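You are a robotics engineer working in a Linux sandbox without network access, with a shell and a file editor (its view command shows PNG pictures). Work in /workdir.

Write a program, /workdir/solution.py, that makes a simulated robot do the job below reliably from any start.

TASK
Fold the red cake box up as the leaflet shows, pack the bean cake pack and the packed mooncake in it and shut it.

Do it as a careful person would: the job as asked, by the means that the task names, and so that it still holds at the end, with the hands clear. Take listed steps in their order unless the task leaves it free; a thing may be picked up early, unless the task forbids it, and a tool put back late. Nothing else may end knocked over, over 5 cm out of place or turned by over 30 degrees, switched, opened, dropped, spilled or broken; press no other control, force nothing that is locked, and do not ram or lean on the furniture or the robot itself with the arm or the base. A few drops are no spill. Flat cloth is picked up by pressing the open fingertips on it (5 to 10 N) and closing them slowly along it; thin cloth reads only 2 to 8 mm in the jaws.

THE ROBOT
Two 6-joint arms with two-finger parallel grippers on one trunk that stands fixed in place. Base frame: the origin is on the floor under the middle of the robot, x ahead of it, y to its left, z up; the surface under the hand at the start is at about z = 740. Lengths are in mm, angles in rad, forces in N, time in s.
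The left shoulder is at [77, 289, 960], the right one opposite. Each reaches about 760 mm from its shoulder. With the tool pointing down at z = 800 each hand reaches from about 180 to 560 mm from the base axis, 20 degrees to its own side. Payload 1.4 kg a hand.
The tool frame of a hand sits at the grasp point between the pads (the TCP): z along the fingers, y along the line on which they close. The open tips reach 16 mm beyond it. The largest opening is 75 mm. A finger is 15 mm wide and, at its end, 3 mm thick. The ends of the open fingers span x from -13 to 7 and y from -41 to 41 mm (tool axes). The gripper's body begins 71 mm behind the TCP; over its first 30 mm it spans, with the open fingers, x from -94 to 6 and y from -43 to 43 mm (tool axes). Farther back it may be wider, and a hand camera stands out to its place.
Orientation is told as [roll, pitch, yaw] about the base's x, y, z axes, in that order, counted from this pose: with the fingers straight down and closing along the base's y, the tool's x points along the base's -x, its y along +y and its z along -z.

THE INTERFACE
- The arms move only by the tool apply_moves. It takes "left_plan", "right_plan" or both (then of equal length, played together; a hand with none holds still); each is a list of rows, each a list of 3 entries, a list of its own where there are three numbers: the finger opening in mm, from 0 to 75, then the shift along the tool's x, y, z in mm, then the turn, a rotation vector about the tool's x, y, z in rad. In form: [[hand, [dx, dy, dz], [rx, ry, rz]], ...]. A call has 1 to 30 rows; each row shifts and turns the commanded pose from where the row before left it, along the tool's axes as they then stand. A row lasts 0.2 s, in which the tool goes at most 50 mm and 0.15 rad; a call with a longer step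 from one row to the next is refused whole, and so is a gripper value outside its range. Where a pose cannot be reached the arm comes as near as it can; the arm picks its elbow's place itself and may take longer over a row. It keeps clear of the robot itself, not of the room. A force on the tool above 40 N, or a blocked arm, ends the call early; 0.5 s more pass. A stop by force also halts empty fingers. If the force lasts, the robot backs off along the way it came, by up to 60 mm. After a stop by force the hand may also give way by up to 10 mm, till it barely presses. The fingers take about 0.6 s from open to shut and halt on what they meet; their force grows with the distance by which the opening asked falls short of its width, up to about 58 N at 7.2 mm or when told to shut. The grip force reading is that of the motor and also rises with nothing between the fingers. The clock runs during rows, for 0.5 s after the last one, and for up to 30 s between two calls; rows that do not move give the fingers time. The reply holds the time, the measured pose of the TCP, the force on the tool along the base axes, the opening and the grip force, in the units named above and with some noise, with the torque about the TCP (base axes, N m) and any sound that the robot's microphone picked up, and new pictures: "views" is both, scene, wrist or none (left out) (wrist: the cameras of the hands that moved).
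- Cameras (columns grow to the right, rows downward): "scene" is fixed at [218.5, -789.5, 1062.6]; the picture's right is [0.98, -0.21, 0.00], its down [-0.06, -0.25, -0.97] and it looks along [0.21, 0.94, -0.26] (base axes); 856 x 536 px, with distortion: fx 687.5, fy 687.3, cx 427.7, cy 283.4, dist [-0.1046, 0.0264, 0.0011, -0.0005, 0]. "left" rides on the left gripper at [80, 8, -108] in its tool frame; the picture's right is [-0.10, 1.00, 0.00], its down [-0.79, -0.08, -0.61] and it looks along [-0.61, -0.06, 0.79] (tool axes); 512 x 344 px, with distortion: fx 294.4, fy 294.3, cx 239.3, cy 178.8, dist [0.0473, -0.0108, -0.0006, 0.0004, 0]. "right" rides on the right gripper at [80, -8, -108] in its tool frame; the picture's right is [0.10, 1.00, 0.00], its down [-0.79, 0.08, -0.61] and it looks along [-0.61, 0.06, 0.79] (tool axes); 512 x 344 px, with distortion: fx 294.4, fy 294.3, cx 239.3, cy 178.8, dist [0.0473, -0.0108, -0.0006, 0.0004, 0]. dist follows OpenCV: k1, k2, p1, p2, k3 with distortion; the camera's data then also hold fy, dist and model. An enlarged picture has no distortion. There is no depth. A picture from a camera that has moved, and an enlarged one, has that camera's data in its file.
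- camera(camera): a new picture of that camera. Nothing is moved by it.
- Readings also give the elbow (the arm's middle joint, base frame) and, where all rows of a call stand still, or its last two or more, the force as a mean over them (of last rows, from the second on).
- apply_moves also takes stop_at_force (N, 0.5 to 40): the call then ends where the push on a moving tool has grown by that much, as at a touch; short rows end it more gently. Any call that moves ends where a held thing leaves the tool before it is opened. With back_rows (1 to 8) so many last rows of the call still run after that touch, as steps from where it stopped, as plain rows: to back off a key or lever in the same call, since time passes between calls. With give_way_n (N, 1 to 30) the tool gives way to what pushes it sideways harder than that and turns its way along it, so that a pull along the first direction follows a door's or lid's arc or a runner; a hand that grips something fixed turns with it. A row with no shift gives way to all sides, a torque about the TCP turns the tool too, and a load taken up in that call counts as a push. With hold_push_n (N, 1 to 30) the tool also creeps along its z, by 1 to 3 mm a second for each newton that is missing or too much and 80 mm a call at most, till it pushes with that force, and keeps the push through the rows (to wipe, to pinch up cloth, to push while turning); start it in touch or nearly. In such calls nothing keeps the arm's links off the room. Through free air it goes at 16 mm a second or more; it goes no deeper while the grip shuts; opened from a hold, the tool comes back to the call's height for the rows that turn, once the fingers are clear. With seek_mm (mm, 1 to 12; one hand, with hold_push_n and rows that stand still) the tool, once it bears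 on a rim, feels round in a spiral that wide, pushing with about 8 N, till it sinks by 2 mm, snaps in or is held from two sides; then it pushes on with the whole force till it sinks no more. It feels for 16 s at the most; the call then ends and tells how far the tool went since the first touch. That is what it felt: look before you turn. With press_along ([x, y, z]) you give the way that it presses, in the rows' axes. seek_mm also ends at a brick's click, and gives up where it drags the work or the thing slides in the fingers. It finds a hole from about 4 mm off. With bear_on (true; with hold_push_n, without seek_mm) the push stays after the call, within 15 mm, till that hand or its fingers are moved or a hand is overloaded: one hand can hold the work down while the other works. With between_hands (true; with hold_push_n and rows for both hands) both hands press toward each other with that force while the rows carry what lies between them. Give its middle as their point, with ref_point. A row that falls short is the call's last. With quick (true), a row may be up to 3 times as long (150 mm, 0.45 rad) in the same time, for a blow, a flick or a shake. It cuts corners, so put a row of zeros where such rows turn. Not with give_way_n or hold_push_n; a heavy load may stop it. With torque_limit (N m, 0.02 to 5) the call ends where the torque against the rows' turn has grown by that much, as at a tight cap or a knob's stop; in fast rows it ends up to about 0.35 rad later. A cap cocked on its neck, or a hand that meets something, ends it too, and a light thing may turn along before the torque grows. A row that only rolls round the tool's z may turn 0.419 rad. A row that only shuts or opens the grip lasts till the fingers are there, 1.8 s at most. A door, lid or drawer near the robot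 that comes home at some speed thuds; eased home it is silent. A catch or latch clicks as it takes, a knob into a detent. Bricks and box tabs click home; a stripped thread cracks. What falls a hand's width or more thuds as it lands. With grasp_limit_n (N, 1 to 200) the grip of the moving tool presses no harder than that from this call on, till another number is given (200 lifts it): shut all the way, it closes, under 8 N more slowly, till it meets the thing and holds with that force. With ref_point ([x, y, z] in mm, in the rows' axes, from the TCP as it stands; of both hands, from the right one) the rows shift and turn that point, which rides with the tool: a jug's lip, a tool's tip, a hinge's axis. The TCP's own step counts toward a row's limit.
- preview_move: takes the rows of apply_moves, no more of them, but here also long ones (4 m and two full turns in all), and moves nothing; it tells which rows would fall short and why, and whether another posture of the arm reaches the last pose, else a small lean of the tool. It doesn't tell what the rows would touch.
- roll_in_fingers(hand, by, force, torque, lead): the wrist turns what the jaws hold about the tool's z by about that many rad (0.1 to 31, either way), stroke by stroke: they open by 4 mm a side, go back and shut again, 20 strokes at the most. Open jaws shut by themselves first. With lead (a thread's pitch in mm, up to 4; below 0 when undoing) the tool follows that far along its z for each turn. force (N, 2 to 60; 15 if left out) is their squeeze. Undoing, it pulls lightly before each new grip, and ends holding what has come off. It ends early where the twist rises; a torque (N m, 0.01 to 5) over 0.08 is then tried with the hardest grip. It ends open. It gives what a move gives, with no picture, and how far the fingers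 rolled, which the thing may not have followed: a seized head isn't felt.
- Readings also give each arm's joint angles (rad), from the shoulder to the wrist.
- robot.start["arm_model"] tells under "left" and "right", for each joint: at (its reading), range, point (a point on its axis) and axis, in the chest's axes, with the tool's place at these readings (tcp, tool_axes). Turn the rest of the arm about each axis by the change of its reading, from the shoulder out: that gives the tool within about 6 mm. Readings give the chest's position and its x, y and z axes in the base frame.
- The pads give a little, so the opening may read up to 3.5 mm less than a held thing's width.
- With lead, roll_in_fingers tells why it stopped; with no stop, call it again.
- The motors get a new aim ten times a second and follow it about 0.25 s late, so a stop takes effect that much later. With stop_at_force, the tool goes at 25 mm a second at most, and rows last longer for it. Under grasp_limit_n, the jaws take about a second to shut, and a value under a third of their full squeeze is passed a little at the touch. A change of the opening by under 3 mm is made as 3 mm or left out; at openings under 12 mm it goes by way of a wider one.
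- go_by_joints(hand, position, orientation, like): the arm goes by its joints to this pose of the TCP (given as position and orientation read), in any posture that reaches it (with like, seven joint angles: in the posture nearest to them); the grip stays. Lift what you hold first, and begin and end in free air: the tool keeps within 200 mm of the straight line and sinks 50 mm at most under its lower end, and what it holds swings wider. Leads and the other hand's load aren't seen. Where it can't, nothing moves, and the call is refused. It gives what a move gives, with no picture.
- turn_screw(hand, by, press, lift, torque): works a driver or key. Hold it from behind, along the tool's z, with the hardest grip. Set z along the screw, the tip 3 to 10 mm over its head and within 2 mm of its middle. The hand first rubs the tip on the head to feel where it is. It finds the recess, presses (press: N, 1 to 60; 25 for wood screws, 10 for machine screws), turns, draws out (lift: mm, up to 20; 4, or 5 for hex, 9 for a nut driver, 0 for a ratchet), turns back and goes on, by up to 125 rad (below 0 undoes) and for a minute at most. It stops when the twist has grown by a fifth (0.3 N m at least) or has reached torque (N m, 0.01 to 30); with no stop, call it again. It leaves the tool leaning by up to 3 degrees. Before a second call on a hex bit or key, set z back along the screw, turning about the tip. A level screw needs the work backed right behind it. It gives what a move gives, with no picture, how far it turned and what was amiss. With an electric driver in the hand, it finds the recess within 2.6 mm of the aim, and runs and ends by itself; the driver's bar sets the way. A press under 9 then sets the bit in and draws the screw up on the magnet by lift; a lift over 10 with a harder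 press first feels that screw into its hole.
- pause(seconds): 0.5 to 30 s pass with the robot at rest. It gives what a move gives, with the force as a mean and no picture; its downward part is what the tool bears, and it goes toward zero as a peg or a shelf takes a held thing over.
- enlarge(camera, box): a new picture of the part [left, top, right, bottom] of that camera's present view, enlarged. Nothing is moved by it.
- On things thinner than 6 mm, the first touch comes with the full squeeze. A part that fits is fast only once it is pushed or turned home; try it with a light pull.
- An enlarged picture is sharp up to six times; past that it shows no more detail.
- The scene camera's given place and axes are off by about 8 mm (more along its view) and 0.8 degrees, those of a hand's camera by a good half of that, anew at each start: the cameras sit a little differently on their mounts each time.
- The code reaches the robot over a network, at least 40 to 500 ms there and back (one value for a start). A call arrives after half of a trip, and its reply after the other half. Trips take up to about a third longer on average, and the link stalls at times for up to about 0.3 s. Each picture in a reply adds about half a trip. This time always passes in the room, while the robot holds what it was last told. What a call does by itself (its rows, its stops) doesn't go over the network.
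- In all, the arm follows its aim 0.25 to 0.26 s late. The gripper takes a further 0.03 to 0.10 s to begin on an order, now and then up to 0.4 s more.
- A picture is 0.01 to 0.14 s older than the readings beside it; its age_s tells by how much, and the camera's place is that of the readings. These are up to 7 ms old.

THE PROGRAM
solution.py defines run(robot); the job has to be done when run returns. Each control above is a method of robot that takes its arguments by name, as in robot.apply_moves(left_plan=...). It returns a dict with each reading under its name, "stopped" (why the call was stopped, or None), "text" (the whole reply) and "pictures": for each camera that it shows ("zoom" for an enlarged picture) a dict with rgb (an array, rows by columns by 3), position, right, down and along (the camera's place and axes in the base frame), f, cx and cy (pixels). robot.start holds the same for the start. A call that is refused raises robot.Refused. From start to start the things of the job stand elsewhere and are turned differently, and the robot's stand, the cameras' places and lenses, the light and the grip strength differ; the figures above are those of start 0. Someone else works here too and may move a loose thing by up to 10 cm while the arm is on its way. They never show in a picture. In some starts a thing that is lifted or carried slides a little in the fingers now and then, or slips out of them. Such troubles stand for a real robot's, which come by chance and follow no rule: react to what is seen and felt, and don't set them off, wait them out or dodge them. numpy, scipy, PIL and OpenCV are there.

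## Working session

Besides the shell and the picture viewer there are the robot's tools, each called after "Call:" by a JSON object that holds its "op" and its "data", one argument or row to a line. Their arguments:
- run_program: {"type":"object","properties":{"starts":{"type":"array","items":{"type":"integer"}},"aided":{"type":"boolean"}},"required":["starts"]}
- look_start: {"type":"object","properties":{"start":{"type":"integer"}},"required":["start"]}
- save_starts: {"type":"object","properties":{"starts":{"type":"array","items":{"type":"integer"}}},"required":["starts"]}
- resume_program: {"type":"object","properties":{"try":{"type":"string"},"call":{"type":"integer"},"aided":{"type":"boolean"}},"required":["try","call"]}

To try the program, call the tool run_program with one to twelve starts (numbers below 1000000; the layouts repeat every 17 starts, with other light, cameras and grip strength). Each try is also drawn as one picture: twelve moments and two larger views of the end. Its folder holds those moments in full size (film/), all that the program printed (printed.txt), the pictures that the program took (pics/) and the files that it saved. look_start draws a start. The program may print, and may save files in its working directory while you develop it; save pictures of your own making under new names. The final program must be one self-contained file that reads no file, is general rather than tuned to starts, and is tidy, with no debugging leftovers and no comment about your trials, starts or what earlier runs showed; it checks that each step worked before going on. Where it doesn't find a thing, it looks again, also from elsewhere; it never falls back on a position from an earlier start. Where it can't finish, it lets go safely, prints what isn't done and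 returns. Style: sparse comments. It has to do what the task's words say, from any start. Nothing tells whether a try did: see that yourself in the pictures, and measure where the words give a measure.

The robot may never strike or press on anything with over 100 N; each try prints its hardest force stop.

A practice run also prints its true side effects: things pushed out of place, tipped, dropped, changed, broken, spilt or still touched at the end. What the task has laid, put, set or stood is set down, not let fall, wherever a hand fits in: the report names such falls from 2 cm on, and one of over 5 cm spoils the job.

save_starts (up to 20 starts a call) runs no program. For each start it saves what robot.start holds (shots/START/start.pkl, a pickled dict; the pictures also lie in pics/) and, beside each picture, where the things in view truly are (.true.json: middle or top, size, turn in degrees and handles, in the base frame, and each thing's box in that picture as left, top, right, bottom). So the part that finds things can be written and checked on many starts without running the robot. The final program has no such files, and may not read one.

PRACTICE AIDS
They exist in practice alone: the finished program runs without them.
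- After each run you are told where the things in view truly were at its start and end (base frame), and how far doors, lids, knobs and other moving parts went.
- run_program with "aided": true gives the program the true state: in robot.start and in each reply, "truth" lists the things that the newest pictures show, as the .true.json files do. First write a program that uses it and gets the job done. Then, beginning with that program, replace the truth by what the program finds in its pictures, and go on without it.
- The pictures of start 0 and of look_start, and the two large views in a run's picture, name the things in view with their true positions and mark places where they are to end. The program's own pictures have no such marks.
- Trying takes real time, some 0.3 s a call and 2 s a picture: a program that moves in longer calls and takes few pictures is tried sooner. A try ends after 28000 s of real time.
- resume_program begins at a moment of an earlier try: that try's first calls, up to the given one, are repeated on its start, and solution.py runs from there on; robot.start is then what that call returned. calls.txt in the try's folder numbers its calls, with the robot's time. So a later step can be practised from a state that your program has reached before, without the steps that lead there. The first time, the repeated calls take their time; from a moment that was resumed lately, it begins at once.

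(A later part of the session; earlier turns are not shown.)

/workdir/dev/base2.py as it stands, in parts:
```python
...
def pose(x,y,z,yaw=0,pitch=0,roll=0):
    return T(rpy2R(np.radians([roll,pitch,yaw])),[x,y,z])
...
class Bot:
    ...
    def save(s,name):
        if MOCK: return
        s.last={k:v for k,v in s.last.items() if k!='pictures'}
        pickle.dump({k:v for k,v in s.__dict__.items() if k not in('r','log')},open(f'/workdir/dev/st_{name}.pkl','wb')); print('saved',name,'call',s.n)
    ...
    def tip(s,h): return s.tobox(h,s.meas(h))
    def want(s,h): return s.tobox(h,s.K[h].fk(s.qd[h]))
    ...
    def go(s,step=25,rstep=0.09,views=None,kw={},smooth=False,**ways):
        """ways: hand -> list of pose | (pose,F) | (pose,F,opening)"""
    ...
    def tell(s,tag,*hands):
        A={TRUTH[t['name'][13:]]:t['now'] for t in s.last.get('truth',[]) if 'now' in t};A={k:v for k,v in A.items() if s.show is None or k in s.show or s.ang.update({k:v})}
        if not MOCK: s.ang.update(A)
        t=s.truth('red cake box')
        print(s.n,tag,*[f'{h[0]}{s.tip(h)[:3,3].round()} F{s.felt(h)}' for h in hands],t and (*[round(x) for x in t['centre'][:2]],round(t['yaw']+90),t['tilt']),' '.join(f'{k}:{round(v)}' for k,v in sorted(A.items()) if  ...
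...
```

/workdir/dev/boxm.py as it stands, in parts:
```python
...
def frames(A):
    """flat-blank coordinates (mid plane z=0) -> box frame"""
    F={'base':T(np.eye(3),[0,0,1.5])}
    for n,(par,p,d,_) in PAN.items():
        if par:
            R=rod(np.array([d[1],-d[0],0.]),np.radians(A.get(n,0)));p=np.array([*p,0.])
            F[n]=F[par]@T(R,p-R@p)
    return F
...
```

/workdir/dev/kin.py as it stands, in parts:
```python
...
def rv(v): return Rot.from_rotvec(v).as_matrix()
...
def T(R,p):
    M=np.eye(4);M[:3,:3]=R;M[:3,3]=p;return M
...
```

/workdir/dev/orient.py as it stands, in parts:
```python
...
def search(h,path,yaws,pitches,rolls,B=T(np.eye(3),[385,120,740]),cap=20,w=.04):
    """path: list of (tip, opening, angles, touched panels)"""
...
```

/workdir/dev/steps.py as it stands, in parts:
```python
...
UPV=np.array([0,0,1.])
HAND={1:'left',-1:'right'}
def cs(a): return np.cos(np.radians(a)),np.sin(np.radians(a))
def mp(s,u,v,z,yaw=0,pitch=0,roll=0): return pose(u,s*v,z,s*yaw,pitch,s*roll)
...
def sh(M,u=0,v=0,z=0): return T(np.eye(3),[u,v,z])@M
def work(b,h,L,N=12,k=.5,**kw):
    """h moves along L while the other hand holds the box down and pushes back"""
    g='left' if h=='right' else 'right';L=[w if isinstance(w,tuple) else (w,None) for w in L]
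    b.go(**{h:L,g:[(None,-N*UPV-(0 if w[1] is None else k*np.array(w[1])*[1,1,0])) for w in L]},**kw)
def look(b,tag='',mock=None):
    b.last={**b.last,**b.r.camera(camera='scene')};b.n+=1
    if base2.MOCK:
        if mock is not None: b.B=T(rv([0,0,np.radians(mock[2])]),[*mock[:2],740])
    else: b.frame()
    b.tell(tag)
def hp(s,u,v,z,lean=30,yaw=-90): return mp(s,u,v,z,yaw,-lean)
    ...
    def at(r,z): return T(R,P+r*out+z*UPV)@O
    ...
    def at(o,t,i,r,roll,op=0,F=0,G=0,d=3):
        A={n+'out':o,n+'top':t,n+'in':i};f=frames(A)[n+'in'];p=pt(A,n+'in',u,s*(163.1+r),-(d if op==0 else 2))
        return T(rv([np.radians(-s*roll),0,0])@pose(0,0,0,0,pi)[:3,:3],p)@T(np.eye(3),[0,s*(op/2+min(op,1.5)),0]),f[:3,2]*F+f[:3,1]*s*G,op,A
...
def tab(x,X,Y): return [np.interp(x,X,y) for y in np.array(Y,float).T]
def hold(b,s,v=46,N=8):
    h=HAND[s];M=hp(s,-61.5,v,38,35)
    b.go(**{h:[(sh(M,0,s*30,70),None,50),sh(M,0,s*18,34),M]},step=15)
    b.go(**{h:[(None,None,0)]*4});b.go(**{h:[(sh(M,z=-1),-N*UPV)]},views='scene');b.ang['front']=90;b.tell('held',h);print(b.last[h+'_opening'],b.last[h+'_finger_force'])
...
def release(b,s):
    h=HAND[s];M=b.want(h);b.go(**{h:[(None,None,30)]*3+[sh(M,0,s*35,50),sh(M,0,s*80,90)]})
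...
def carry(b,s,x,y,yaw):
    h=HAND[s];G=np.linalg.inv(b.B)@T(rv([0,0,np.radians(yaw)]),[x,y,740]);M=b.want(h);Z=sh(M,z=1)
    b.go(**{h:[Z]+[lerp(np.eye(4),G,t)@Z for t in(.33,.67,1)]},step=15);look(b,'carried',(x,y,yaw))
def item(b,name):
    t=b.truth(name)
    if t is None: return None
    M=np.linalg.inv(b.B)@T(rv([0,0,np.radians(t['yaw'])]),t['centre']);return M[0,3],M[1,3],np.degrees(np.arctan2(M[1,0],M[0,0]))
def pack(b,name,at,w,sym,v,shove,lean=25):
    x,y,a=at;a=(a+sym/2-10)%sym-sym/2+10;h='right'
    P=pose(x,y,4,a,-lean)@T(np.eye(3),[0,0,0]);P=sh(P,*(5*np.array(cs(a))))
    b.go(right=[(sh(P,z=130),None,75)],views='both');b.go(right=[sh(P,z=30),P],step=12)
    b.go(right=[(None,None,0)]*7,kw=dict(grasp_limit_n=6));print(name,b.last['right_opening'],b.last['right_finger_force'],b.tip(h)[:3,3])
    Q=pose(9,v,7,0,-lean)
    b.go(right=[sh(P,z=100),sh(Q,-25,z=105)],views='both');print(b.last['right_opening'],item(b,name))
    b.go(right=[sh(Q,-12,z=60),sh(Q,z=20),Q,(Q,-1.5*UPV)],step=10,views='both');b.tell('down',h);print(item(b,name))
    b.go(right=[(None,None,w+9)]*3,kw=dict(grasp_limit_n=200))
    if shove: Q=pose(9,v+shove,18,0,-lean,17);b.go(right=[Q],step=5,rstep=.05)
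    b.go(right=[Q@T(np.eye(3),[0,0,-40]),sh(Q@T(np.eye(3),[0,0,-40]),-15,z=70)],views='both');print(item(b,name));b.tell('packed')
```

View /tmp/a.png

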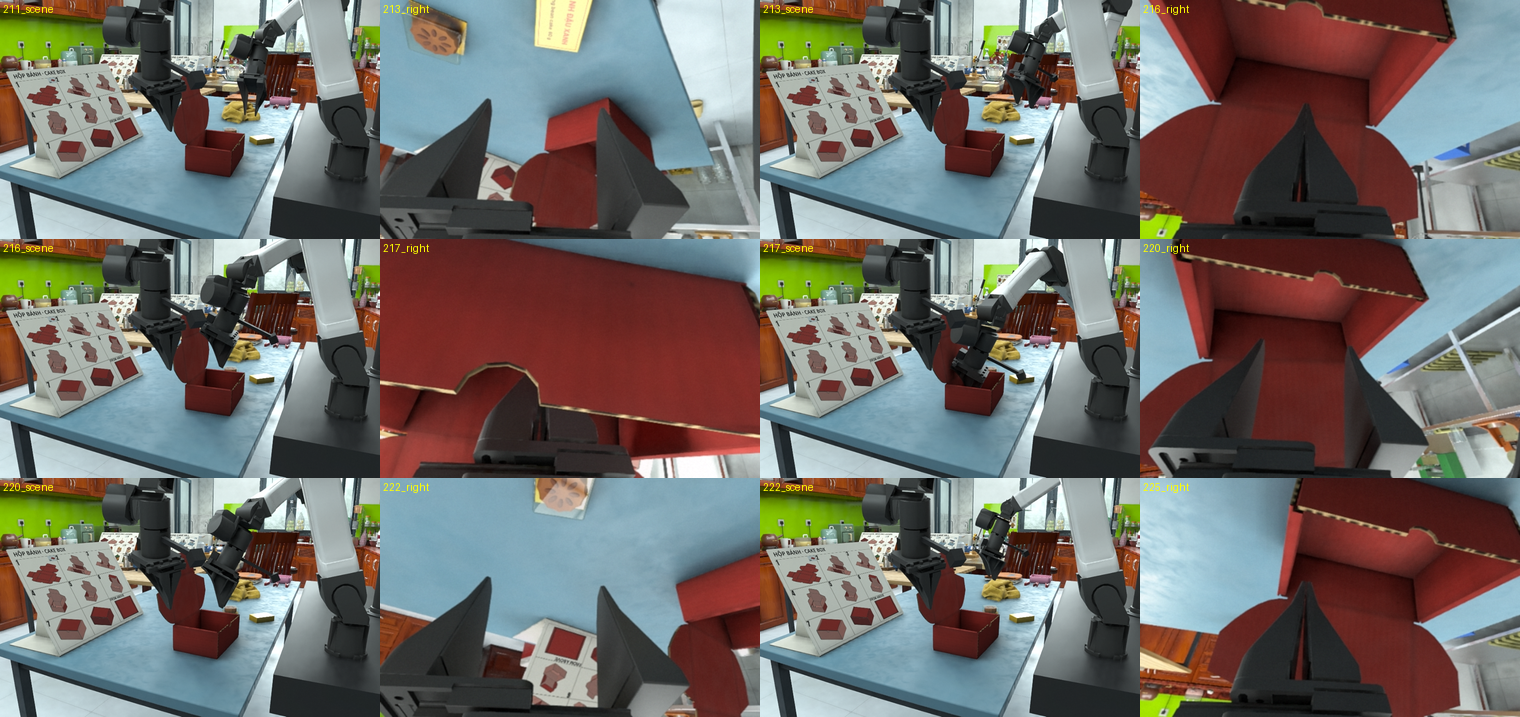

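```bash
cd /workdir; python3 - <<'E'
s=open('dev/steps.py').read()
s=s[:s.index("def pack(")]+'''def pack(b,name,at,w,sym,v,shove,lean=25):
    h='right'
    for back,z in((70,130),(50,70)):
        x,y,a=at;a=(a+sym/2-10)%sym-sym/2+10;d=np.array(cs(a))
        b.go(right=[(sh(pose(x,y,z,a,-5),*(-back*d)),None,75)],views='both');at=item(b,name) or at
    x,y,a=at;a=(a+sym/2-10)%sym-sym/2+10
    P=sh(pose(x,y,0,a,-lean),*(5*np.array(cs(a))))
    b.go(right=[sh(P,z=45),sh(P,z=12),(P,-2*UPV)],step=10);z0=b.tip(h)[2,3]
    b.go(right=[sh(P,z=z0+5)]*2)
    for i in range(4):
        o=b.last['right_opening'];b.go(right=[(None,None,0)]*3,kw=dict(grasp_limit_n=6));print(b.last['right_opening'],b.last['right_finger_force'],end=' | ')
        if o-b.last['right_opening']<.5: break
    print(z0,b.tip(h)[:3,3])
    Q=pose(9,v,z0+8,0,-lean)
    b.go(right=[sh(P,z=100),sh(Q,-25,z=100)],views='both');print(b.last['right_opening'],item(b,name))
    b.go(right=[sh(Q,-12,z=60),sh(Q,z=15),Q,(sh(Q,z=-3),-1.5*UPV)],step=10,views='both');b.tell('down',h);print(item(b,name));z1=b.tip(h)[2,3]
    Q=pose(9,v,z1+2,0,-lean);b.go(right=[Q]+[(None,None,w+9)]*3,kw=dict(grasp_limit_n=200))
    if shove: Q=pose(9,v+shove,z1+13,0,-lean,17);b.go(right=[Q],step=5,rstep=.05)
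    b.go(right=[Q@T(np.eye(3),[0,0,-40]),sh(Q@T(np.eye(3),[0,0,-40]),-15,z=70)],views='both');print(item(b,name));look(b,'packed')
'''
s=s.replace("return M[0,3],M[1,3],np.degrees(np.arctan2(M[1,0],M[0,0]))","return np.array([M[0,3],M[1,3],np.degrees(np.arctan2(M[1,0],M[0,0]))])")
open('dev/steps.py','w').write(s)
E
cat > solution.py <<'E'
import sys; sys.path.insert(0,'/workdir/dev')
from steps import *
def run(robot):
    b=Bot(robot,'c17');b.show='lid'.split()
    M=b.want('left');M=sh(M,0,-10,-40);b.go(left=[M,(M,-23*UPV)],step=10,views='wrist');b.tell('seat','left');b.go(left=[M,sh(M,0,10,40),pose(-40,200,160,-20,-10,-10)])
    carry(b,-1,380,60,0);release(b,-1);look(b);b.save('c17b')
    for name,c,a,w,sym,v,shove in (('bean cake pack',(292,-196),46,48,180,22,24),('packed mooncake',(425,-250),-151,55,90,-24,0)):
        R=np.linalg.inv(b.B)
        b.go(right=[pose(-50,-150,160,20,-20,0)])
        pack(b,name,(*(R@[*c,740,1])[:2],a-np.degrees(np.arctan2(b.B[1,0],b.B[0,0]))),w,sym,v,shove)
    b.save('c18')
E
python3 dev/mock.py 1 c17 2>&1|tail -4
```

```text
FAIL [] ValueError('The truth value of an array with more than one element is ambiguous. Use a.any() or a.all()')
!! run:6 carry:163 | r fing-rfe 0, r fing-rtop -1
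calls 6 time 19
```

Call:
{"op": "resume_program", "data": {
  "try": "068_start1",
  "call": 154,
  "aided": true
}}

```text
start 1: the program crashed; ended at 390 s after 8 calls; force stops 0; side effects: none; picture: runs/070_start1/film.png
truly, at the start (base frame, mm): red cake box middle [379.0, 122.0, 741.0], turned -80.0 degrees; bean cake pack middle [292.0, -196.0, 750.0], turned 46.0 degrees; red cake box inside top [383.0, 123.0, 743.0], turned -80.0 degrees; packed mooncake middle [425.0, -250.0, 751.0], turned -151.0 degrees; red cake box left outer wall middle [359.0, 243.0, 741.0], turned to 0.0 degrees (shut 90.0, open 0.0); red cake box front wall middle [286.0, 106.0, 741.0], turned to 0.0 degrees (shut 90.0, open 0.0); red cake box left front ear middle [268.0, 217.0, 741.0], turned to -0.0 degrees (shut 90.0, open 0.0); red cake box left wall top middle [353.0, 280.0, 741.0], turned to 0.0 degrees (shut 90.0, open 0.0); red cake box back wall middle [474.0, 138.0, 741.0], turned to -0.0 degrees (shut 90.0, open 0.0); red cake box left back ear middle [453.0, 249.0, 741.0], turned to 0.0 degrees (shut 90.0, open 0.0); red cake box left inner wall middle [347.0, 316.0, 741.0], turned to 0.0 degrees (shut 90.0, open 0.0); red cake box right outer wall middle [400.0, 1.0, 741.0], turned to 0.0 degrees (shut 90.0, open 0.0); red cake box right front ear middle [305.0, -5.0, 741.0], turned to -0.0 degrees (shut 90.0, open 0.0); red cake box right back ear middle [491.0, 27.0, 741.0], turned to 0.0 degrees (shut 90.0, open 0.0); red cake box right wall top middle [406.0, -36.0, 741.0], turned to 0.0 degrees (shut 90.0, open 0.0); red cake box left lid wing middle [550.0, 255.0, 741.0], turned to 0.0 degrees (shut 90.0, open 0.0)
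truly, at the end (base frame, mm): red cake box middle [376.0, 57.0, 741.0], turned -87.0 degrees; bean cake pack middle [292.0, -196.0, 750.0], turned 46.0 degrees; red cake box inside top [380.0, 58.0, 743.0], turned -87.0 degrees; packed mooncake middle [425.0, -250.0, 751.0], turned -151.0 degrees; red cake box left lid wing middle [442.0, 164.0, 869.0], turned to -3.6 degrees (shut 90.0, open 0.0); red cake box left wall top middle [371.0, 142.0, 809.0], turned to 91.4 degrees (shut 90.0, open 0.0); red cake box left outer wall middle [371.0, 146.0, 776.0], turned to 89.6 degrees (shut 90.0, open 0.0); red cake box left inner wall middle [371.0, 139.0, 776.0], turned to 88.0 degrees (shut 90.0, open 0.0); red cake box left front ear middle [336.0, 140.0, 775.0], turned to 89.5 degrees (shut 90.0, open 0.0); red cake box right wall top middle [380.0, -28.0, 809.0], turned to 90.5 degrees (shut 90.0, open 0.0); red cake box lid middle [446.0, 61.0, 869.0], turned to -7.5 degrees (shut 90.0, open 0.0); red cake box tuck flap middle [459.0, 62.0, 958.0], turned to 0.1 degrees (shut 90.0, open 0.0); red cake box right outer wall middle [381.0, -31.0, 776.0], turned to 89.6 degrees (shut 90.0, open 0.0); red cake box right inner wall middle [380.0, -24.0, 776.0], turned to 88.9 degrees (shut 90.0, open 0.0); red cake box right lid wing middle [452.0, -41.0, 869.0], turned to 1.3 degrees (shut 90.0, open 0.0); red cake box right back ear middle [415.0, -26.0, 775.0], turned to 89.5 degrees (shut 90.0, open 0.0)
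truly, parts that move: red cake box left outer wall turns from 90 (shut) to 0 (open) degrees: 0 at the start, 0 to 90.3 on the way, 89.6 at the end; red cake box front wall turns from 90 (shut) to 0 (open) degrees: 0 at the start, 0 to 89 on the way, 89 at the end; red cake box left front ear turns from 90 (shut) to 0 (open) degrees: -0 at the start, -0 to 90 on the way, 89.5 at the end; red cake box left wall top turns from 90 (shut) to 0 (open) degrees: 0 at the start, 0 to 92.4 on the way, 91.4 at the end; red cake box back wall turns from 90 (shut) to 0 (open) degrees: -0 at the start, -0 to 89.3 on the way, 89.3 at the end; red cake box left back ear turns from 90 (shut) to 0 (open) degrees: 0 at the start, 0 to 90 on the way, 90 at the end; red cake box left inner wall turns from 90 (shut) to 0 (open) degrees: 0 at the start, 0 to 97.1 on the way, 88 at the end; red cake box right outer wall turns from 90 (shut) to 0 (open) degrees: 0 at the start, 0 to 89.6 on the way, 89.6 at the end
155 seat l[-20.  85.  68.] F[ -0.9   0.2 -21.6] (407, 117, -6, 0) 
158 carried (378, 64, 1, 1) 
160  (376, 57, 3, 0) lid:-8
saved c17b call 160
Traceback (most recent call last):
  File "solution.py", line 10, in run
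    pack(b,name,(*(R@[*c,740,1])[:2],a-np.degrees(np.arctan2(b.B[1,0],b.B[0,0]))),w,sym,v,shove)
    ~~~~^^^^^^^^^^^^^^^^^^^^^^^^^^^^^^^^^^^^^^^^^^^^^^^^^^^^^^^^^^^^^^^^^^^^^^^^^^^^^^^^^^^^^^^^
  File "/workdir/dev/steps.py", line 172, in pack
    b.go(right=[(sh(pose(x,y,z,a,-5),*(-back*d)),None,75)],views='both');at=item(b,name) or at
                                                                            ^^^^^^^^^^^^^^^^^^
ValueError: The truth value of an array with more than one element is ambiguous. Use a.any() or a.all()
```

```bash
cd /workdir; sed -i 's/return np.array(\[M\[0,3\],M\[1,3\],np.degrees(np.arctan2(M\[1,0\],M\[0,0\]))\])/return [round(float(x),1) for x in(M[0,3],M[1,3],np.degrees(np.arctan2(M[1,0],M[0,0])))]/' dev/steps.py
cat > solution.py <<'E'
import sys; sys.path.insert(0,'/workdir/dev')
from steps import *
def run(robot):
    b=Bot(robot,'c17b');b.show='lid'.split()
    for name,c,a,w,sym,v,shove in (('bean cake pack',(292,-196),46,48,180,22,24),('packed mooncake',(425,-250),-151,55,90,-24,0)):
        R=np.linalg.inv(b.B)
        b.go(right=[pose(-50,-150,160,20,-20,0)])
        pack(b,name,(*(R@[*c,740,1])[:2],a-np.degrees(np.arctan2(b.B[1,0],b.B[0,0]))),w,sym,v,shove)
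    b.save('c18')
E
python3 dev/mock.py 1 c17b 2>&1|tail -6
```

```text
!! run:8 pack:175 | r tip-table -3
!! run:8 pack:185 | r body-lid 5
!! run:8 pack:184 | r fing-rtop -1, r fing-rin -1
calls 23 time 45
```

Call:
{"op": "resume_program", "data": {
  "try": "070_start1",
  "call": 160,
  "aided": true
}}

```text
start 1: the program ran to its end; ended at 442 s after 25 calls; force stops 0; side effects: gift bean broken; picture: runs/071_start1/film.png
truly, at the start (base frame, mm): red cake box middle [379.0, 122.0, 741.0], turned -80.0 degrees; bean cake pack middle [292.0, -196.0, 750.0], turned 46.0 degrees; red cake box inside top [383.0, 123.0, 743.0], turned -80.0 degrees; packed mooncake middle [425.0, -250.0, 751.0], turned -151.0 degrees; red cake box left outer wall middle [359.0, 243.0, 741.0], turned to 0.0 degrees (shut 90.0, open 0.0); red cake box front wall middle [286.0, 106.0, 741.0], turned to 0.0 degrees (shut 90.0, open 0.0); red cake box left front ear middle [268.0, 217.0, 741.0], turned to -0.0 degrees (shut 90.0, open 0.0); red cake box left wall top middle [353.0, 280.0, 741.0], turned to 0.0 degrees (shut 90.0, open 0.0); red cake box back wall middle [474.0, 138.0, 741.0], turned to -0.0 degrees (shut 90.0, open 0.0); red cake box left back ear middle [453.0, 249.0, 741.0], turned to 0.0 degrees (shut 90.0, open 0.0); red cake box left inner wall middle [347.0, 316.0, 741.0], turned to 0.0 degrees (shut 90.0, open 0.0); red cake box right outer wall middle [400.0, 1.0, 741.0], turned to 0.0 degrees (shut 90.0, open 0.0); red cake box right front ear middle [305.0, -5.0, 741.0], turned to -0.0 degrees (shut 90.0, open 0.0); red cake box right back ear middle [491.0, 27.0, 741.0], turned to 0.0 degrees (shut 90.0, open 0.0);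 red cake box right wall top middle [406.0, -36.0, 741.0], turned to 0.0 degrees (shut 90.0, open 0.0); red cake box left lid wing middle [550.0, 255.0, 741.0], turned to 0.0 degrees (shut 90.0, open 0.0)
truly, at the end (base frame, mm): red cake box middle [385.0, 54.0, 741.0], turned -83.0 degrees; bean cake pack middle [390.0, 86.0, 753.0], turned 5.0 degrees; red cake box inside top [388.0, 54.0, 743.0], turned -83.0 degrees; packed mooncake middle [412.0, -307.0, 751.0], turned -152.0 degrees; red cake box right wall top middle [395.0, -31.0, 809.0], turned to 90.6 degrees (shut 90.0, open 0.0); red cake box front wall middle [323.0, 46.0, 775.0], turned to 89.3 degrees (shut 90.0, open 0.0); red cake box lid middle [456.0, 63.0, 869.0], turned to -8.3 degrees (shut 90.0, open 0.0); red cake box right inner wall middle [395.0, -27.0, 776.0], turned to 88.8 degrees (shut 90.0, open 0.0); red cake box right outer wall middle [396.0, -34.0, 776.0], turned to 89.6 degrees (shut 90.0, open 0.0); red cake box right back ear middle [429.0, -27.0, 775.0], turned to 89.5 degrees (shut 90.0, open 0.0); red cake box left wall top middle [374.0, 138.0, 809.0], turned to 91.4 degrees (shut 90.0, open 0.0); red cake box right lid wing middle [468.0, -39.0, 869.0], turned to 1.3 degrees (shut 90.0, open 0.0); red cake box back wall middle [446.0, 61.0, 776.0], turned to 89.2 degrees (shut 90.0, open 0.0); red cake box left inner wall middle [374.0, 134.0, 776.0], turned to 88.0 degrees (shut 90.0, open 0.0); red cake box left front ear middle [340.0, 134.0, 775.0], turned to 89.5 degrees (shut 90.0, open 0.0); red cake box left outer wall middle [373.0, 141.0, 776.0], turned to 89.6 degrees (shut 90.0, open 0.0)
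truly, parts that move: red cake box left outer wall turns from 90 (shut) to 0 (open) degrees: 0 at the start, 0 to 90.3 on the way, 89.6 at the end; red cake box front wall turns from 90 (shut) to 0 (open) degrees: 0 at the start, 0 to 89.3 on the way, 89.3 at the end; red cake box left front ear turns from 90 (shut) to 0 (open) degrees: -0 at the start, -0 to 90 on the way, 89.5 at the end; red cake box left wall top turns from 90 (shut) to 0 (open) degrees: 0 at the start, 0 to 92.4 on the way, 91.4 at the end; red cake box back wall turns from 90 (shut) to 0 (open) degrees: -0 at the start, -0 to 89.3 on the way, 89.2 at the end; red cake box left back ear turns from 90 (shut) to 0 (open) degrees: 0 at the start, 0 to 90 on the way, 89.5 at the end; red cake box left inner wall turns from 90 (shut) to 0 (open) degrees: 0 at the start, 0 to 97.1 on the way, 88 at the end; red cake box right outer wall turns from 90 (shut) to 0 (open) degrees: 0 at the start, 0 to 89.6 on the way, 89.6 at the end
46.9 6.8 | 46.9 6.7 | 6.128382256378092 [ -93.6 -247.    11.9]
46.9 [-14.5, 9.8, 3.0]
169 down r[ 7. 17. 16.] F[ 1.2  1.2 -5.5] (376, 57, 3, 0) lid:-9
[11.5, 8.4, 3.0]
[17.4, 26.1, 4.0]
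173 packed (383, 60, 4, 0) lid:-8 heard: crack
0.0 13.0 | 0.0 12.8 | 5.366028849649938 [  24.4 -310.5   11.8]
0.0 [3.3, -368.1, -156.0]
182 down r[  8. -26.  10.] F[ 1.2  0.8 -5.6] (383, 60, 4, 0) lid:-8
[3.3, -368.1, -156.0]
[3.3, -368.1, -156.0]
185 packed (385, 54, 7, 0) lid:-8
saved c18 call 185
```

```bash
cd /workdir
python3 - <<'E'
s=open('dev/steps.py').read()
a=s.index("    x,y,a=at;a=(a+sym/2-10)%sym-sym/2+10\n    P=sh");z=s.index("    b.go(right=[sh(P,z=z0+5)]*2)")
s=s[:a]+'''    for i in range(3):
        x,y,a=at;a=(a+sym/2-10)%sym-sym/2+10
        P=sh(pose(x,y,0,a,-lean),*(5*np.array(cs(a))))
        b.go(right=[sh(P,z=60),sh(P,z=35)],views='both');at=item(b,name) or at;print('hover',at)
        if np.hypot(at[0]-x,at[1]-y)>5: continue
        b.go(right=[sh(P,z=12),(P,-2*UPV)],step=10,views='both');z0=b.tip(h)[2,3];at=item(b,name) or at;print('low',at)
        if np.hypot(at[0]-x,at[1]-y)<10: break
        b.go(right=sh(P,z=60))
'''+s[z:]
s=s.replace("b.go(right=[Q]+[(None,None,w+9)]*3,kw=dict(grasp_limit_n=200))","b.go(right=[Q]+[(None,None,w+9)]*4)")
s=s.replace("    if shove: Q=pose(9,v+shove,z1+13,0,-lean,17);b.go(right=[Q],step=5,rstep=.05)","    if shove: Q=pose(9,v+shove,z1+13,0,-lean,17);b.go(right=[Q],step=5,rstep=.05)")
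s=s.replace("sh(Q@T(np.eye(3),[0,0,-40]),-15,z=70)],views='both')","sh(Q@T(np.eye(3),[0,0,-40]),-15,z=70)],views='both',kw=dict(grasp_limit_n=200))")
s+='''def wing(b,s,wmax=165,a=48):
    h=HAND[s];n=h[0]+'wing';w0=b.ang.get(n,0);l0=b.ang.get('lid',-8)
    def arc(w,d=4,F=0,r=42,dz=0,E=None):
        l=l0+np.interp(w,[0,20,90,160],[0,14,6,-12])*(F>0);A={'back':89,'lid':l,n:w}
        p=pt(A,n,129.6+a+12,s*(77+r),-d);nn=frames(A)[n][:3,2]
        return mp(s,p[0],s*p[1],p[2]+dz,*tab(w,*WO)),nn*F,0,{n:max(w,w0) if E is None else E,'lid':l}
    b.go(**{h:[arc(w0,10,r=110,dz=30),arc(w0,20,r=90),arc(w0,20)]},views='scene')
    work(b,h,[arc(e,F=2.5) for e in np.linspace(w0,90,9)],N=8,step=10,views='scene');b.tell(n+' 90',h)
    work(b,h,[arc(e,F=3) for e in range(105,wmax,15)]+[arc(wmax,F=4)],N=8,step=10,views='scene');b.tell(n,h)
    b.go(**{h:[arc(e,E=max(e,85)) for e in range(130,69,-15)]+[arc(70,25,E=85)[0],arc(70,60,dz=20)[0]]},step=15,views='scene');b.tell('rest',h)
'''
open('dev/steps.py','w').write(s)
E
python3 dev/mock.py 1 c17b 2>&1|tail -6
cat > /tmp/o.py <<'E'
import sys;sys.path.insert(0,'/workdir/dev')
from orient import *
BOX=dict(front=90,back=89,lfe=90,lbe=90,rfe=90,rbe=90,lout=90,ltop=90,lin=90,rout=90,rtop=90,rin=90)
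for s,h in((1,'left'),(-1,'right')):
    n=h[0]+'wing';P=[]
    for w in(0,30,60,90,120,145,165):
        A={**BOX,'lid':-8+np.interp(w,[0,20,90,160],[0,14,6,-12]),n:w}
        P.append((pt(A,n,129.6+60,s*(77+42),-4),0,A,(n,)))
    search(h,P,s*np.arange(-30,106,15),range(-45,31,15),s*np.arange(-75,1,15),B=T(np.eye(3),[380,60,740]))
E
time python3 /tmp/o.py
```

```text
!! run:8 pack:178 | r tip-table -3
!! run:8 pack:190 | r body-lid 5
!! run:8 pack:189 | r fing-rtop -1, r fing-rin -1
calls 25 time 45
[ 76. 119. 128.] (np.int64(105), -15, np.int64(-75)) 20 ('tip', 'lid') best 20
[ 41. 115. 128.] (np.int64(105), -15, np.int64(-75)) 20 ('fing', 'lwing') best 20
[ 28. 101. 129.] (np.int64(105), -15, np.int64(-75)) 20 ('fing', 'lwing') best 20
[ 24.  81. 132.] (np.int64(105), -15, np.int64(-75)) 19 ('fing', 'lwing') best 20
[ 36.  59. 136.] (np.int64(105), -15, np.int64(-75)) 20 ('fing', 'lwing') best 20
[ 54.  45. 135.] (np.int64(105), -15, np.int64(-75)) 20 ('tip', 'lid') best 20
[ 70.  37. 131.] (np.int64(105), -15, np.int64(-75)) 17 ('tip', 'lid') best 19
[  76. -119.  128.] (np.int64(-90), 0, np.int64(75)) 20 ('tip', 'lid') best 20
[  41. -115.  128.] (np.int64(-90), 0, np.int64(75)) 20 ('fing', 'rwing') best 20
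[  28. -101.  129.] (np.int64(-90), 0, np.int64(75)) 20 ('fing', 'rwing') best 20
[ 24. -81. 132.] (np.int64(-90), 0, np.int64(75)) 20 ('fing', 'rwing') best 20
[ 36. -59. 136.] (np.int64(-90), 0, np.int64(75)) 20 ('fing', 'rwing') best 20
[ 54. -45. 135.] (np.int64(-90), 0, np.int64(75)) 20 ('tip', 'lid') best 20
[ 70. -37. 131.] (np.int64(-90), 0, np.int64(75)) 19 ('tip', 'lid') best 19
real	0m43.916s
user	0m44.188s
sys	0m0.022s
```

```bash
cd /workdir; cat >> dev/steps.py <<'E'
WO=([0,60,120,165],[(0,-15,-62),(10,-25,-65),(28,-40,-68),(38,-45,-68)])
E
cat > solution.py <<'E'
import sys; sys.path.insert(0,'/workdir/dev')
from steps import *
def run(robot):
    b=Bot(robot,'c17b');b.show='lid'.split()
    for name,c,a,w,sym,v,shove in (('bean cake pack',(292,-196),46,48,180,28,24),('packed mooncake',(425,-250),-151,55,90,-16,0)):
        R=np.linalg.inv(b.B)
        b.go(right=[pose(-50,-150,160,20,-20,0)])
        pack(b,name,(*(R@[*c,740,1])[:2],a-np.degrees(np.arctan2(b.B[1,0],b.B[0,0]))),w,sym,v,shove)
    b.save('c18');b.show='lid lwing rwing'.split()
    b.go(right=[(pose(-30,-200,150,0,-10,30),None,0)],left=[pose(-50,130,150,-45,-20,0),hp(1,-61,110,130,30)]);hold(b,1);look(b);b.save('c19')
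    wing(b,-1);b.save('c20')
    release(b,1);b.go(left=[(pose(-30,200,150,0,-10,-30),None,0)],right=[pose(-50,-130,150,45,-20,0),hp(-1,-61,110,130,30)]);hold(b,-1);look(b)
    wing(b,1);b.save('c21')
E
python3 dev/mock.py 1 c17b 2>&1|grep -v pack
```

```text
calls 42 time 91
```

Call:
{"op": "resume_program", "data": {
  "try": "070_start1",
  "call": 160,
  "aided": true
}}

```text
start 1: the program ran to its end; ended at 494 s after 48 calls; force stops 0; side effects: gift front is still touched; packed mooncake was let fall 4 cm into its place; picture: runs/072_start1/film.png
truly, at the start (base frame, mm): red cake box middle [379.0, 122.0, 741.0], turned -80.0 degrees; bean cake pack middle [292.0, -196.0, 750.0], turned 46.0 degrees; red cake box inside top [383.0, 123.0, 743.0], turned -80.0 degrees; packed mooncake middle [425.0, -250.0, 751.0], turned -151.0 degrees; red cake box left outer wall middle [359.0, 243.0, 741.0], turned to 0.0 degrees (shut 90.0, open 0.0); red cake box front wall middle [286.0, 106.0, 741.0], turned to 0.0 degrees (shut 90.0, open 0.0); red cake box left front ear middle [268.0, 217.0, 741.0], turned to -0.0 degrees (shut 90.0, open 0.0); red cake box left wall top middle [353.0, 280.0, 741.0], turned to 0.0 degrees (shut 90.0, open 0.0); red cake box back wall middle [474.0, 138.0, 741.0], turned to -0.0 degrees (shut 90.0, open 0.0); red cake box left back ear middle [453.0, 249.0, 741.0], turned to 0.0 degrees (shut 90.0, open 0.0); red cake box left inner wall middle [347.0, 316.0, 741.0], turned to 0.0 degrees (shut 90.0, open 0.0); red cake box right outer wall middle [400.0, 1.0, 741.0], turned to 0.0 degrees (shut 90.0, open 0.0); red cake box right front ear middle [305.0, -5.0, 741.0], turned to -0.0 degrees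 (shut 90.0, open 0.0); red cake box right back ear middle [491.0, 27.0, 741.0], turned to 0.0 degrees (shut 90.0, open 0.0); red cake box right wall top middle [406.0, -36.0, 741.0], turned to 0.0 degrees (shut 90.0, open 0.0); red cake box left lid wing middle [550.0, 255.0, 741.0], turned to 0.0 degrees (shut 90.0, open 0.0)
truly, at the end (base frame, mm): red cake box middle [389.0, 62.0, 742.0], turned -83.0 degrees; bean cake pack middle [395.0, 97.0, 753.0], turned 8.0 degrees; packed mooncake middle [416.0, -308.0, 751.0], turned -130.0 degrees; red cake box right front ear middle [366.0, -26.0, 775.0], turned to 89.5 degrees (shut 90.0, open 0.0); red cake box front wall middle [328.0, 55.0, 775.0], turned to 89.0 degrees (shut 90.0, open 0.0); red cake box right inner wall middle [400.0, -18.0, 776.0], turned to 89.1 degrees (shut 90.0, open 0.0); red cake box right outer wall middle [400.0, -25.0, 776.0], turned to 89.6 degrees (shut 90.0, open 0.0); red cake box right wall top middle [400.0, -22.0, 810.0], turned to 90.3 degrees (shut 90.0, open 0.0); red cake box left lid wing middle [418.0, 150.0, 871.0], turned to 74.6 degrees (shut 90.0, open 0.0); red cake box right back ear middle [434.0, -18.0, 775.0], turned to 89.5 degrees (shut 90.0, open 0.0); red cake box left wall top middle [379.0, 147.0, 809.0], turned to 91.2 degrees (shut 90.0, open 0.0); red cake box back wall middle [451.0, 70.0, 776.0], turned to 89.1 degrees (shut 90.0, open 0.0); red cake box right lid wing middle [448.0, -27.0, 870.0], turned to 41.1 degrees (shut 90.0, open 0.0); red cake box left front ear middle [345.0, 143.0, 775.0], turned to 89.5 degrees (shut 90.0, open 0.0); red cake box left back ear middle [413.0, 151.0, 775.0], turned to 89.5 degrees (shut 90.0, open 0.0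); red cake box left outer wall middle [378.0, 150.0, 776.0], turned to 89.6 degrees (shut 90.0, open 0.0)
truly, parts that move: red cake box left outer wall turns from 90 (shut) to 0 (open) degrees: 0 at the start, 0 to 89.6 on the way, 89.6 at the end; red cake box front wall turns from 90 (shut) to 0 (open) degrees: 0 at the start, 0 to 91 on the way, 89 at the end; red cake box left front ear turns from 90 (shut) to 0 (open) degrees: -0 at the start, -0 to 89.6 on the way, 89.5 at the end; red cake box left wall top turns from 90 (shut) to 0 (open) degrees: 0 at the start, 0 to 91.4 on the way, 91.2 at the end; red cake box back wall turns from 90 (shut) to 0 (open) degrees: -0 at the start, -0 to 91.1 on the way, 89.1 at the end; red cake box left back ear turns from 90 (shut) to 0 (open) degrees: 0 at the start, 0 to 89.5 on the way, 89.5 at the end; red cake box left inner wall turns from 90 (shut) to 0 (open) degrees: 0 at the start, 0 to 88.2 on the way, 88.2 at the end; red cake box right outer wall turns from 90 (shut) to 0 (open) degrees: 0 at the start, 0 to 89.6 on the way, 89.6 at the end
hover [-97.1, -248.3, 43.0]
low [-97.1, -248.3, 43.0]
46.6 8.0 | 46.6 8.5 | 5.943944801311833 [ -95.1 -246.4   11.5]
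46.6 [-12.2, 15.7, 2.0]
170 down r[ 8. 25. 17.] F[ 1.6  1.4 -6.9] (376, 57, 3, 0) lid:-9
[11.8, 15.4, 2.0]
[17.8, 34.1, 2.0]
174 packed (384, 62, 3, 0) lid:-8
hover [8.6, -370.0, -155.0]
hover [8.6, -370.0, -155.0]
low [8.6, -370.0, -155.0]
55.1 6.6 | 55.1 6.0 | 4.843245446638154 [  12.1 -370.7   11.8]
[let go in row 6 ] 0.3 [12.6, -371.2, -133.0]
186 down r[  7. -18.  11.] F[ 1.2  0.5 -4.6] (384, 62, 3, 0) lid:-8
[12.6, -371.2, -133.0]
[12.6, -371.2, -133.0]
189 packed (385, 61, 5, 0) lid:-8
saved c18 call 189
193 held l[-63.  47.  38.] F[  0.9  -2.2 -13.9] (384, 61, 5, 1) lid:-8
2.4 56.0
194  (384, 61, 5, 1) lid:-8
saved c19 call 194
196 rwing 90 r[ 36. -88. 136.] F[-0.4  5.9 -1.4] (384, 61, 5, 3) lid:10 rwing:40
197 rwing r[ 89. -60. 136.] F[ 7.2  8.7 -4.3] (389, 67, 9, 0) lid:-2 rwing:84
198 rest r[  53. -148.  152.] F[-0.9 -1.5  0.4] (385, 63, 6, 1) rwing:41
saved c20 call 198
203 held r[-61. -45.  40.] F[  0.8   1.  -11.4] (389, 62, 7, 0) lwing:-3 rwing:41
2.0 56.1
204  (389, 62, 7, 0) lwing:-3 rwing:41
206 lwing 90 l[ 12.  78. 127.] F[ 0.8 -2.4  0.3] (389, 63, 7, 1) lid:2 lwing:91
207 lwing l[ 65.  38. 136.] F[ 5.1 -2.8 -1.6] (389, 62, 7, 0) lid:-13 lwing:145
208 rest l[ 43. 148. 150.] F[-0.3  1.3  1.7] (389, 62, 7, 0) lwing:75 rwing:41
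saved c21 call 208
```

```bash
cd /workdir; sed -i 's/def arc(w,d=4,F=0,r=42,dz=0,E=None):/def arc(w,d=4,F=0,r=37,dz=0,E=None):/; s/arc(e,F=2.5) for e in np.linspace(w0,90,9)/arc(e,F=3) for e in np.linspace(w0,90,9)/; s/\[arc(e,F=3) for e in range(105,wmax,15)\]+\[arc(wmax,F=4)\]/[arc(e,F=3.5) for e in range(105,wmax,15)]+[arc(wmax,F=4.5)]/' dev/steps.py
cat >> dev/steps.py <<'E'
def across(s,p,tilt,v,lean=0):
    """jaws along u; tilt: the wrist leans toward the front; lean: toward its own side"""
    return T(rv([0,np.radians(-tilt),0])@hp(s,0,0,0,lean)[:3,:3],[p[0],s*v,p[1]])
def tuck(b,s,v=25,d=22,lean=10):
    h=HAND[s];l0=b.ang.get('lid',-3)
    def at(l,t,op,dd=d,F=None,tilt=None,E=None):
        A={'back':89,'lid':l,'tuck':t};p=pt(A,'tuck',249.5+dd,0)
        return across(s,p[[0,2]],l+t if tilt is None else tilt,v,lean),F,op,E or A
    b.go(**{h:[(pose(20,s*170,280,-45*s,-10,0),None,70),at(l0,0,70,85,tilt=10),at(l0,0,70,tilt=5)]},step=20,views='both')
    b.go(**{h:[(None,None,0)]*3},kw=dict(grasp_limit_n=200));b.tell('pinched',h);print(b.last[h+'_opening'])
    b.go(**{h:[at(-20,30,0),at(-22,55,0)]},views='scene');b.tell('55',h)
    b.go(**{h:[at(-22,80,0),at(-22,TM,0)]},views='both');b.tell('max',h)
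    b.go(**{h:[at(-12,80,0),at(-5,60,0)]});b.go(**{h:[(None,None,30)]*2+[at(-5,58,30,85)]},views='scene');b.tell('rest',h)
TM=108
E
cat > solution.py <<'E'
import sys; sys.path.insert(0,'/workdir/dev')
from steps import *
def run(robot):
    b=Bot(robot,'c19');b.show='lid lwing rwing tuck'.split();b.off['right']=np.array([0,-9,-6.])
    wing(b,-1);b.save('c20')
    release(b,1);b.go(left=[(pose(-30,200,150,0,-10,-30),None,0)],right=[pose(-50,-130,150,45,-20,0),hp(-1,-61,110,130,30)]);hold(b,-1);look(b)
    wing(b,1);b.save('c21')
    tuck(b,1);b.save('c22')
E
python3 dev/mock.py 1 c19 2>&1
```

```text
!! run:5 wing:198 | r fing-rwing 1
!! run:5 wing:199 work:12 | r fing-rwing -1
!! run:7 wing:199 work:12 | l fing-lwing -1
!! run:8 tuck:212 | l fing-tuck 0
!! run:8 tuck:213 | l fing-tuck -1, body-j5 23
!! run:8 tuck:214 | l fing-tuck -1, body-j5 -28, body-body -26
!! run:8 tuck:215 | l fing-tuck -1, body-j5 -30, body-fore 16
calls 19 time 52
```

```bash
cd /workdir; sed -i 's/def tuck(b,s,v=25,d=22,lean=10):/def tuck(b,s,v=45,d=22,lean=35):/' dev/steps.py; python3 dev/mock.py 1 c19 2>&1 | grep -v wing:
```

```text
!! run:8 tuck:212 | l fing-tuck -1
!! run:8 tuck:213 | l fing-tuck -1
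!! run:8 tuck:214 | l fing-tuck -1, l fing-lwing -1
!! run:8 tuck:215 | l fing-tuck -1
calls 19 time 53
```

```bash
cd /workdir; sed -i 's/def tuck(b,s,v=45,d=22,lean=35):/def tuck(b,s,v=36,d=24,lean=35):/' dev/steps.py; python3 dev/mock.py 1 c19 2>&1 | grep -v wing: | tail -3
```

```text
!! run:8 tuck:214 | l fing-tuck -1, body-body 26
!! run:8 tuck:215 | l fing-tuck -1
calls 19 time 53
```

Call:
{"op": "resume_program", "data": {
  "try": "072_start1",
  "call": 194,
  "aided": true
}}

```text
start 1: the program crashed; ended at 507 s after 18 calls; force stops 1, the hardest at 47 N; side effects: gift flap is still touched; gift front is still touched; picture: runs/073_start1/film.png
truly, at the start (base frame, mm): red cake box middle [379.0, 122.0, 741.0], turned -80.0 degrees; bean cake pack middle [292.0, -196.0, 750.0], turned 46.0 degrees; red cake box inside top [383.0, 123.0, 743.0], turned -80.0 degrees; packed mooncake middle [425.0, -250.0, 751.0], turned -151.0 degrees; red cake box left outer wall middle [359.0, 243.0, 741.0], turned to 0.0 degrees (shut 90.0, open 0.0); red cake box front wall middle [286.0, 106.0, 741.0], turned to 0.0 degrees (shut 90.0, open 0.0); red cake box left front ear middle [268.0, 217.0, 741.0], turned to -0.0 degrees (shut 90.0, open 0.0); red cake box left wall top middle [353.0, 280.0, 741.0], turned to 0.0 degrees (shut 90.0, open 0.0); red cake box back wall middle [474.0, 138.0, 741.0], turned to -0.0 degrees (shut 90.0, open 0.0); red cake box left back ear middle [453.0, 249.0, 741.0], turned to 0.0 degrees (shut 90.0, open 0.0); red cake box left inner wall middle [347.0, 316.0, 741.0], turned to 0.0 degrees (shut 90.0, open 0.0); red cake box right outer wall middle [400.0, 1.0, 741.0], turned to 0.0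 degrees (shut 90.0, open 0.0); red cake box right front ear middle [305.0, -5.0, 741.0], turned to -0.0 degrees (shut 90.0, open 0.0); red cake box right back ear middle [491.0, 27.0, 741.0], turned to 0.0 degrees (shut 90.0, open 0.0); red cake box right wall top middle [406.0, -36.0, 741.0], turned to 0.0 degrees (shut 90.0, open 0.0); red cake box left lid wing middle [550.0, 255.0, 741.0], turned to 0.0 degrees (shut 90.0, open 0.0)
truly, at the end (base frame, mm): red cake box middle [397.0, 62.0, 746.0], turned -82.0 degrees; bean cake pack middle [397.0, 88.0, 757.0], turned 4.0 degrees; red cake box inside top [401.0, 63.0, 747.0], turned -82.0 degrees; packed mooncake middle [383.0, 125.0, 791.0], turned -172.0 degrees; red cake box front wall middle [332.0, 53.0, 775.0], turned to 87.6 degrees (shut 90.0, open 0.0); red cake box left front ear middle [348.0, 141.0, 777.0], turned to 89.5 degrees (shut 90.0, open 0.0); red cake box tuck flap middle [467.0, 73.0, 959.0], turned to 48.9 degrees (shut 90.0, open 0.0); red cake box left inner wall middle [383.0, 142.0, 780.0], turned to 88.3 degrees (shut 90.0, open 0.0); red cake box left outer wall middle [382.0, 149.0, 780.0], turned to 89.6 degrees (shut 90.0, open 0.0); red cake box left wall top middle [381.0, 146.0, 813.0], turned to 91.1 degrees (shut 90.0, open 0.0); red cake box left lid wing middle [436.0, 155.0, 882.0], turned to 69.6 degrees (shut 90.0, open 0.0); red cake box left back ear middle [418.0, 151.0, 782.0], turned to 89.5 degrees (shut 90.0, open 0.0); red cake box lid middle [471.0, 73.0, 876.0], turned to -14.6 degrees (shut 90.0, open 0.0); red cake box back wall middle [457.0, 71.0, 784.0], turned to 87.2 degrees (shut 90.0, open 0.0); red cake box right inner wall middle [406.0, -19.0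, 780.0], turned to 89.1 degrees (shut 90.0, open 0.0); red cake box right outer wall middle [407.0, -26.0, 780.0], turned to 89.6 degrees (shut 90.0, open 0.0)
truly, parts that move: red cake box left outer wall turns from 90 (shut) to 0 (open) degrees: 0 at the start, 0 to 89.6 on the way, 89.6 at the end; red cake box front wall turns from 90 (shut) to 0 (open) degrees: 0 at the start, 0 to 89.4 on the way, 87.6 at the end; red cake box left front ear turns from 90 (shut) to 0 (open) degrees: -0 at the start, -0 to 89.5 on the way, 89.5 at the end; red cake box left wall top turns from 90 (shut) to 0 (open) degrees: 0 at the start, 0 to 91.4 on the way, 91.1 at the end; red cake box back wall turns from 90 (shut) to 0 (open) degrees: -0 at the start, -0 to 91.1 on the way, 87.2 at the end; red cake box left back ear turns from 90 (shut) to 0 (open) degrees: 0 at the start, 0 to 89.6 on the way, 89.5 at the end; red cake box left inner wall turns from 90 (shut) to 0 (open) degrees: 0 at the start, 0 to 88.3 on the way, 88.3 at the end; red cake box right outer wall turns from 90 (shut) to 0 (open) degrees: 0 at the start, 0 to 89.6 on the way, 89.6 at the end
196 rwing 90 r[ 49.  11. 128.] F[-62.  -99.2  54.5] (385, 65, 6, 0) lid:-18 lwing:-4
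197 rwing r[105.  29. 130.] F[-123.4  -94.4   70.1] (385, 65, 6, 0) lid:-38 lwing:-4
198 rest r[ 79. -66. 151.] F[-41.8 -68.2  28.3] (385, 64, 6, 0) lid:-19
saved c20 call 198
203 held r[-36.  44.  28.] F[  5.4   4.6 -25.2] (382, 65, 5, 0) lid:-18 lwing:-4
0.0 43.4
204  (382, 65, 5, 0) lid:-18 lwing:-4
206 lwing 90 l[ 40.  79. 138.] F[ 0.6 -3.4 -0.5] (382, 65, 5, 0) lid:-6 lwing:89
207 lwing l[ 89.  44. 135.] F[ 2.2 -1.3 -2. ] (380, 58, -1, 0) lid:-24 lwing:137
208 rest l[ 68. 144. 151.] F[-1.4  2.8  1. ] (380, 58, -1, 0) lid:-8 lwing:70
saved c21 call 208
210 pinched l[ 85.  37. 212.] F[ 0.7 -1.2 -2.4] (382, 55, 2, 0) lid:-10 lwing:70 tuck:18
2.4
211 55 l[ 92.  41. 208.] F[ 10.9  -5.8 -10.6] (384, 57, 4, 3) lid:-15 lwing:70 tuck:48
Traceback (most recent call last):
  File "solution.py", line 8, in run
    tuck(b,1);b.save('c22')
    ~~~~^^^^^
  File "/workdir/dev/steps.py", line 214, in tuck
    b.go(**{h:[at(-22,80,0),at(-22,TM,0)]},views='both');b.tell('max',h)
    ~~~~^^^^^^^^^^^^^^^^^^^^^^^^^^^^^^^^^^^^^^^^^^^^^^^^
  File "/workdir/dev/base2.py", line 105, in go
    return s.run(paths,views,**kw)
           ~~~~~^^^^^^^^^^^^^^^^^^
  File "/workdir/dev/base2.py", line 80, in run
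    if bad: raise Short(bad)
            ^^^^^^^^^^^^^^^^
base2.Short: ['left hand out of reach, approached as far as the arm can: row 3 (row 3: the arm would meet the other arm; short by 3.0 mm and 0.087 rad)', 'stopped in row 3 (right hand): the force on the tool passed its limit at 47 N (the readings are from after the stop) (forearm on the other arm); the commanded pose is now the measured one']
```

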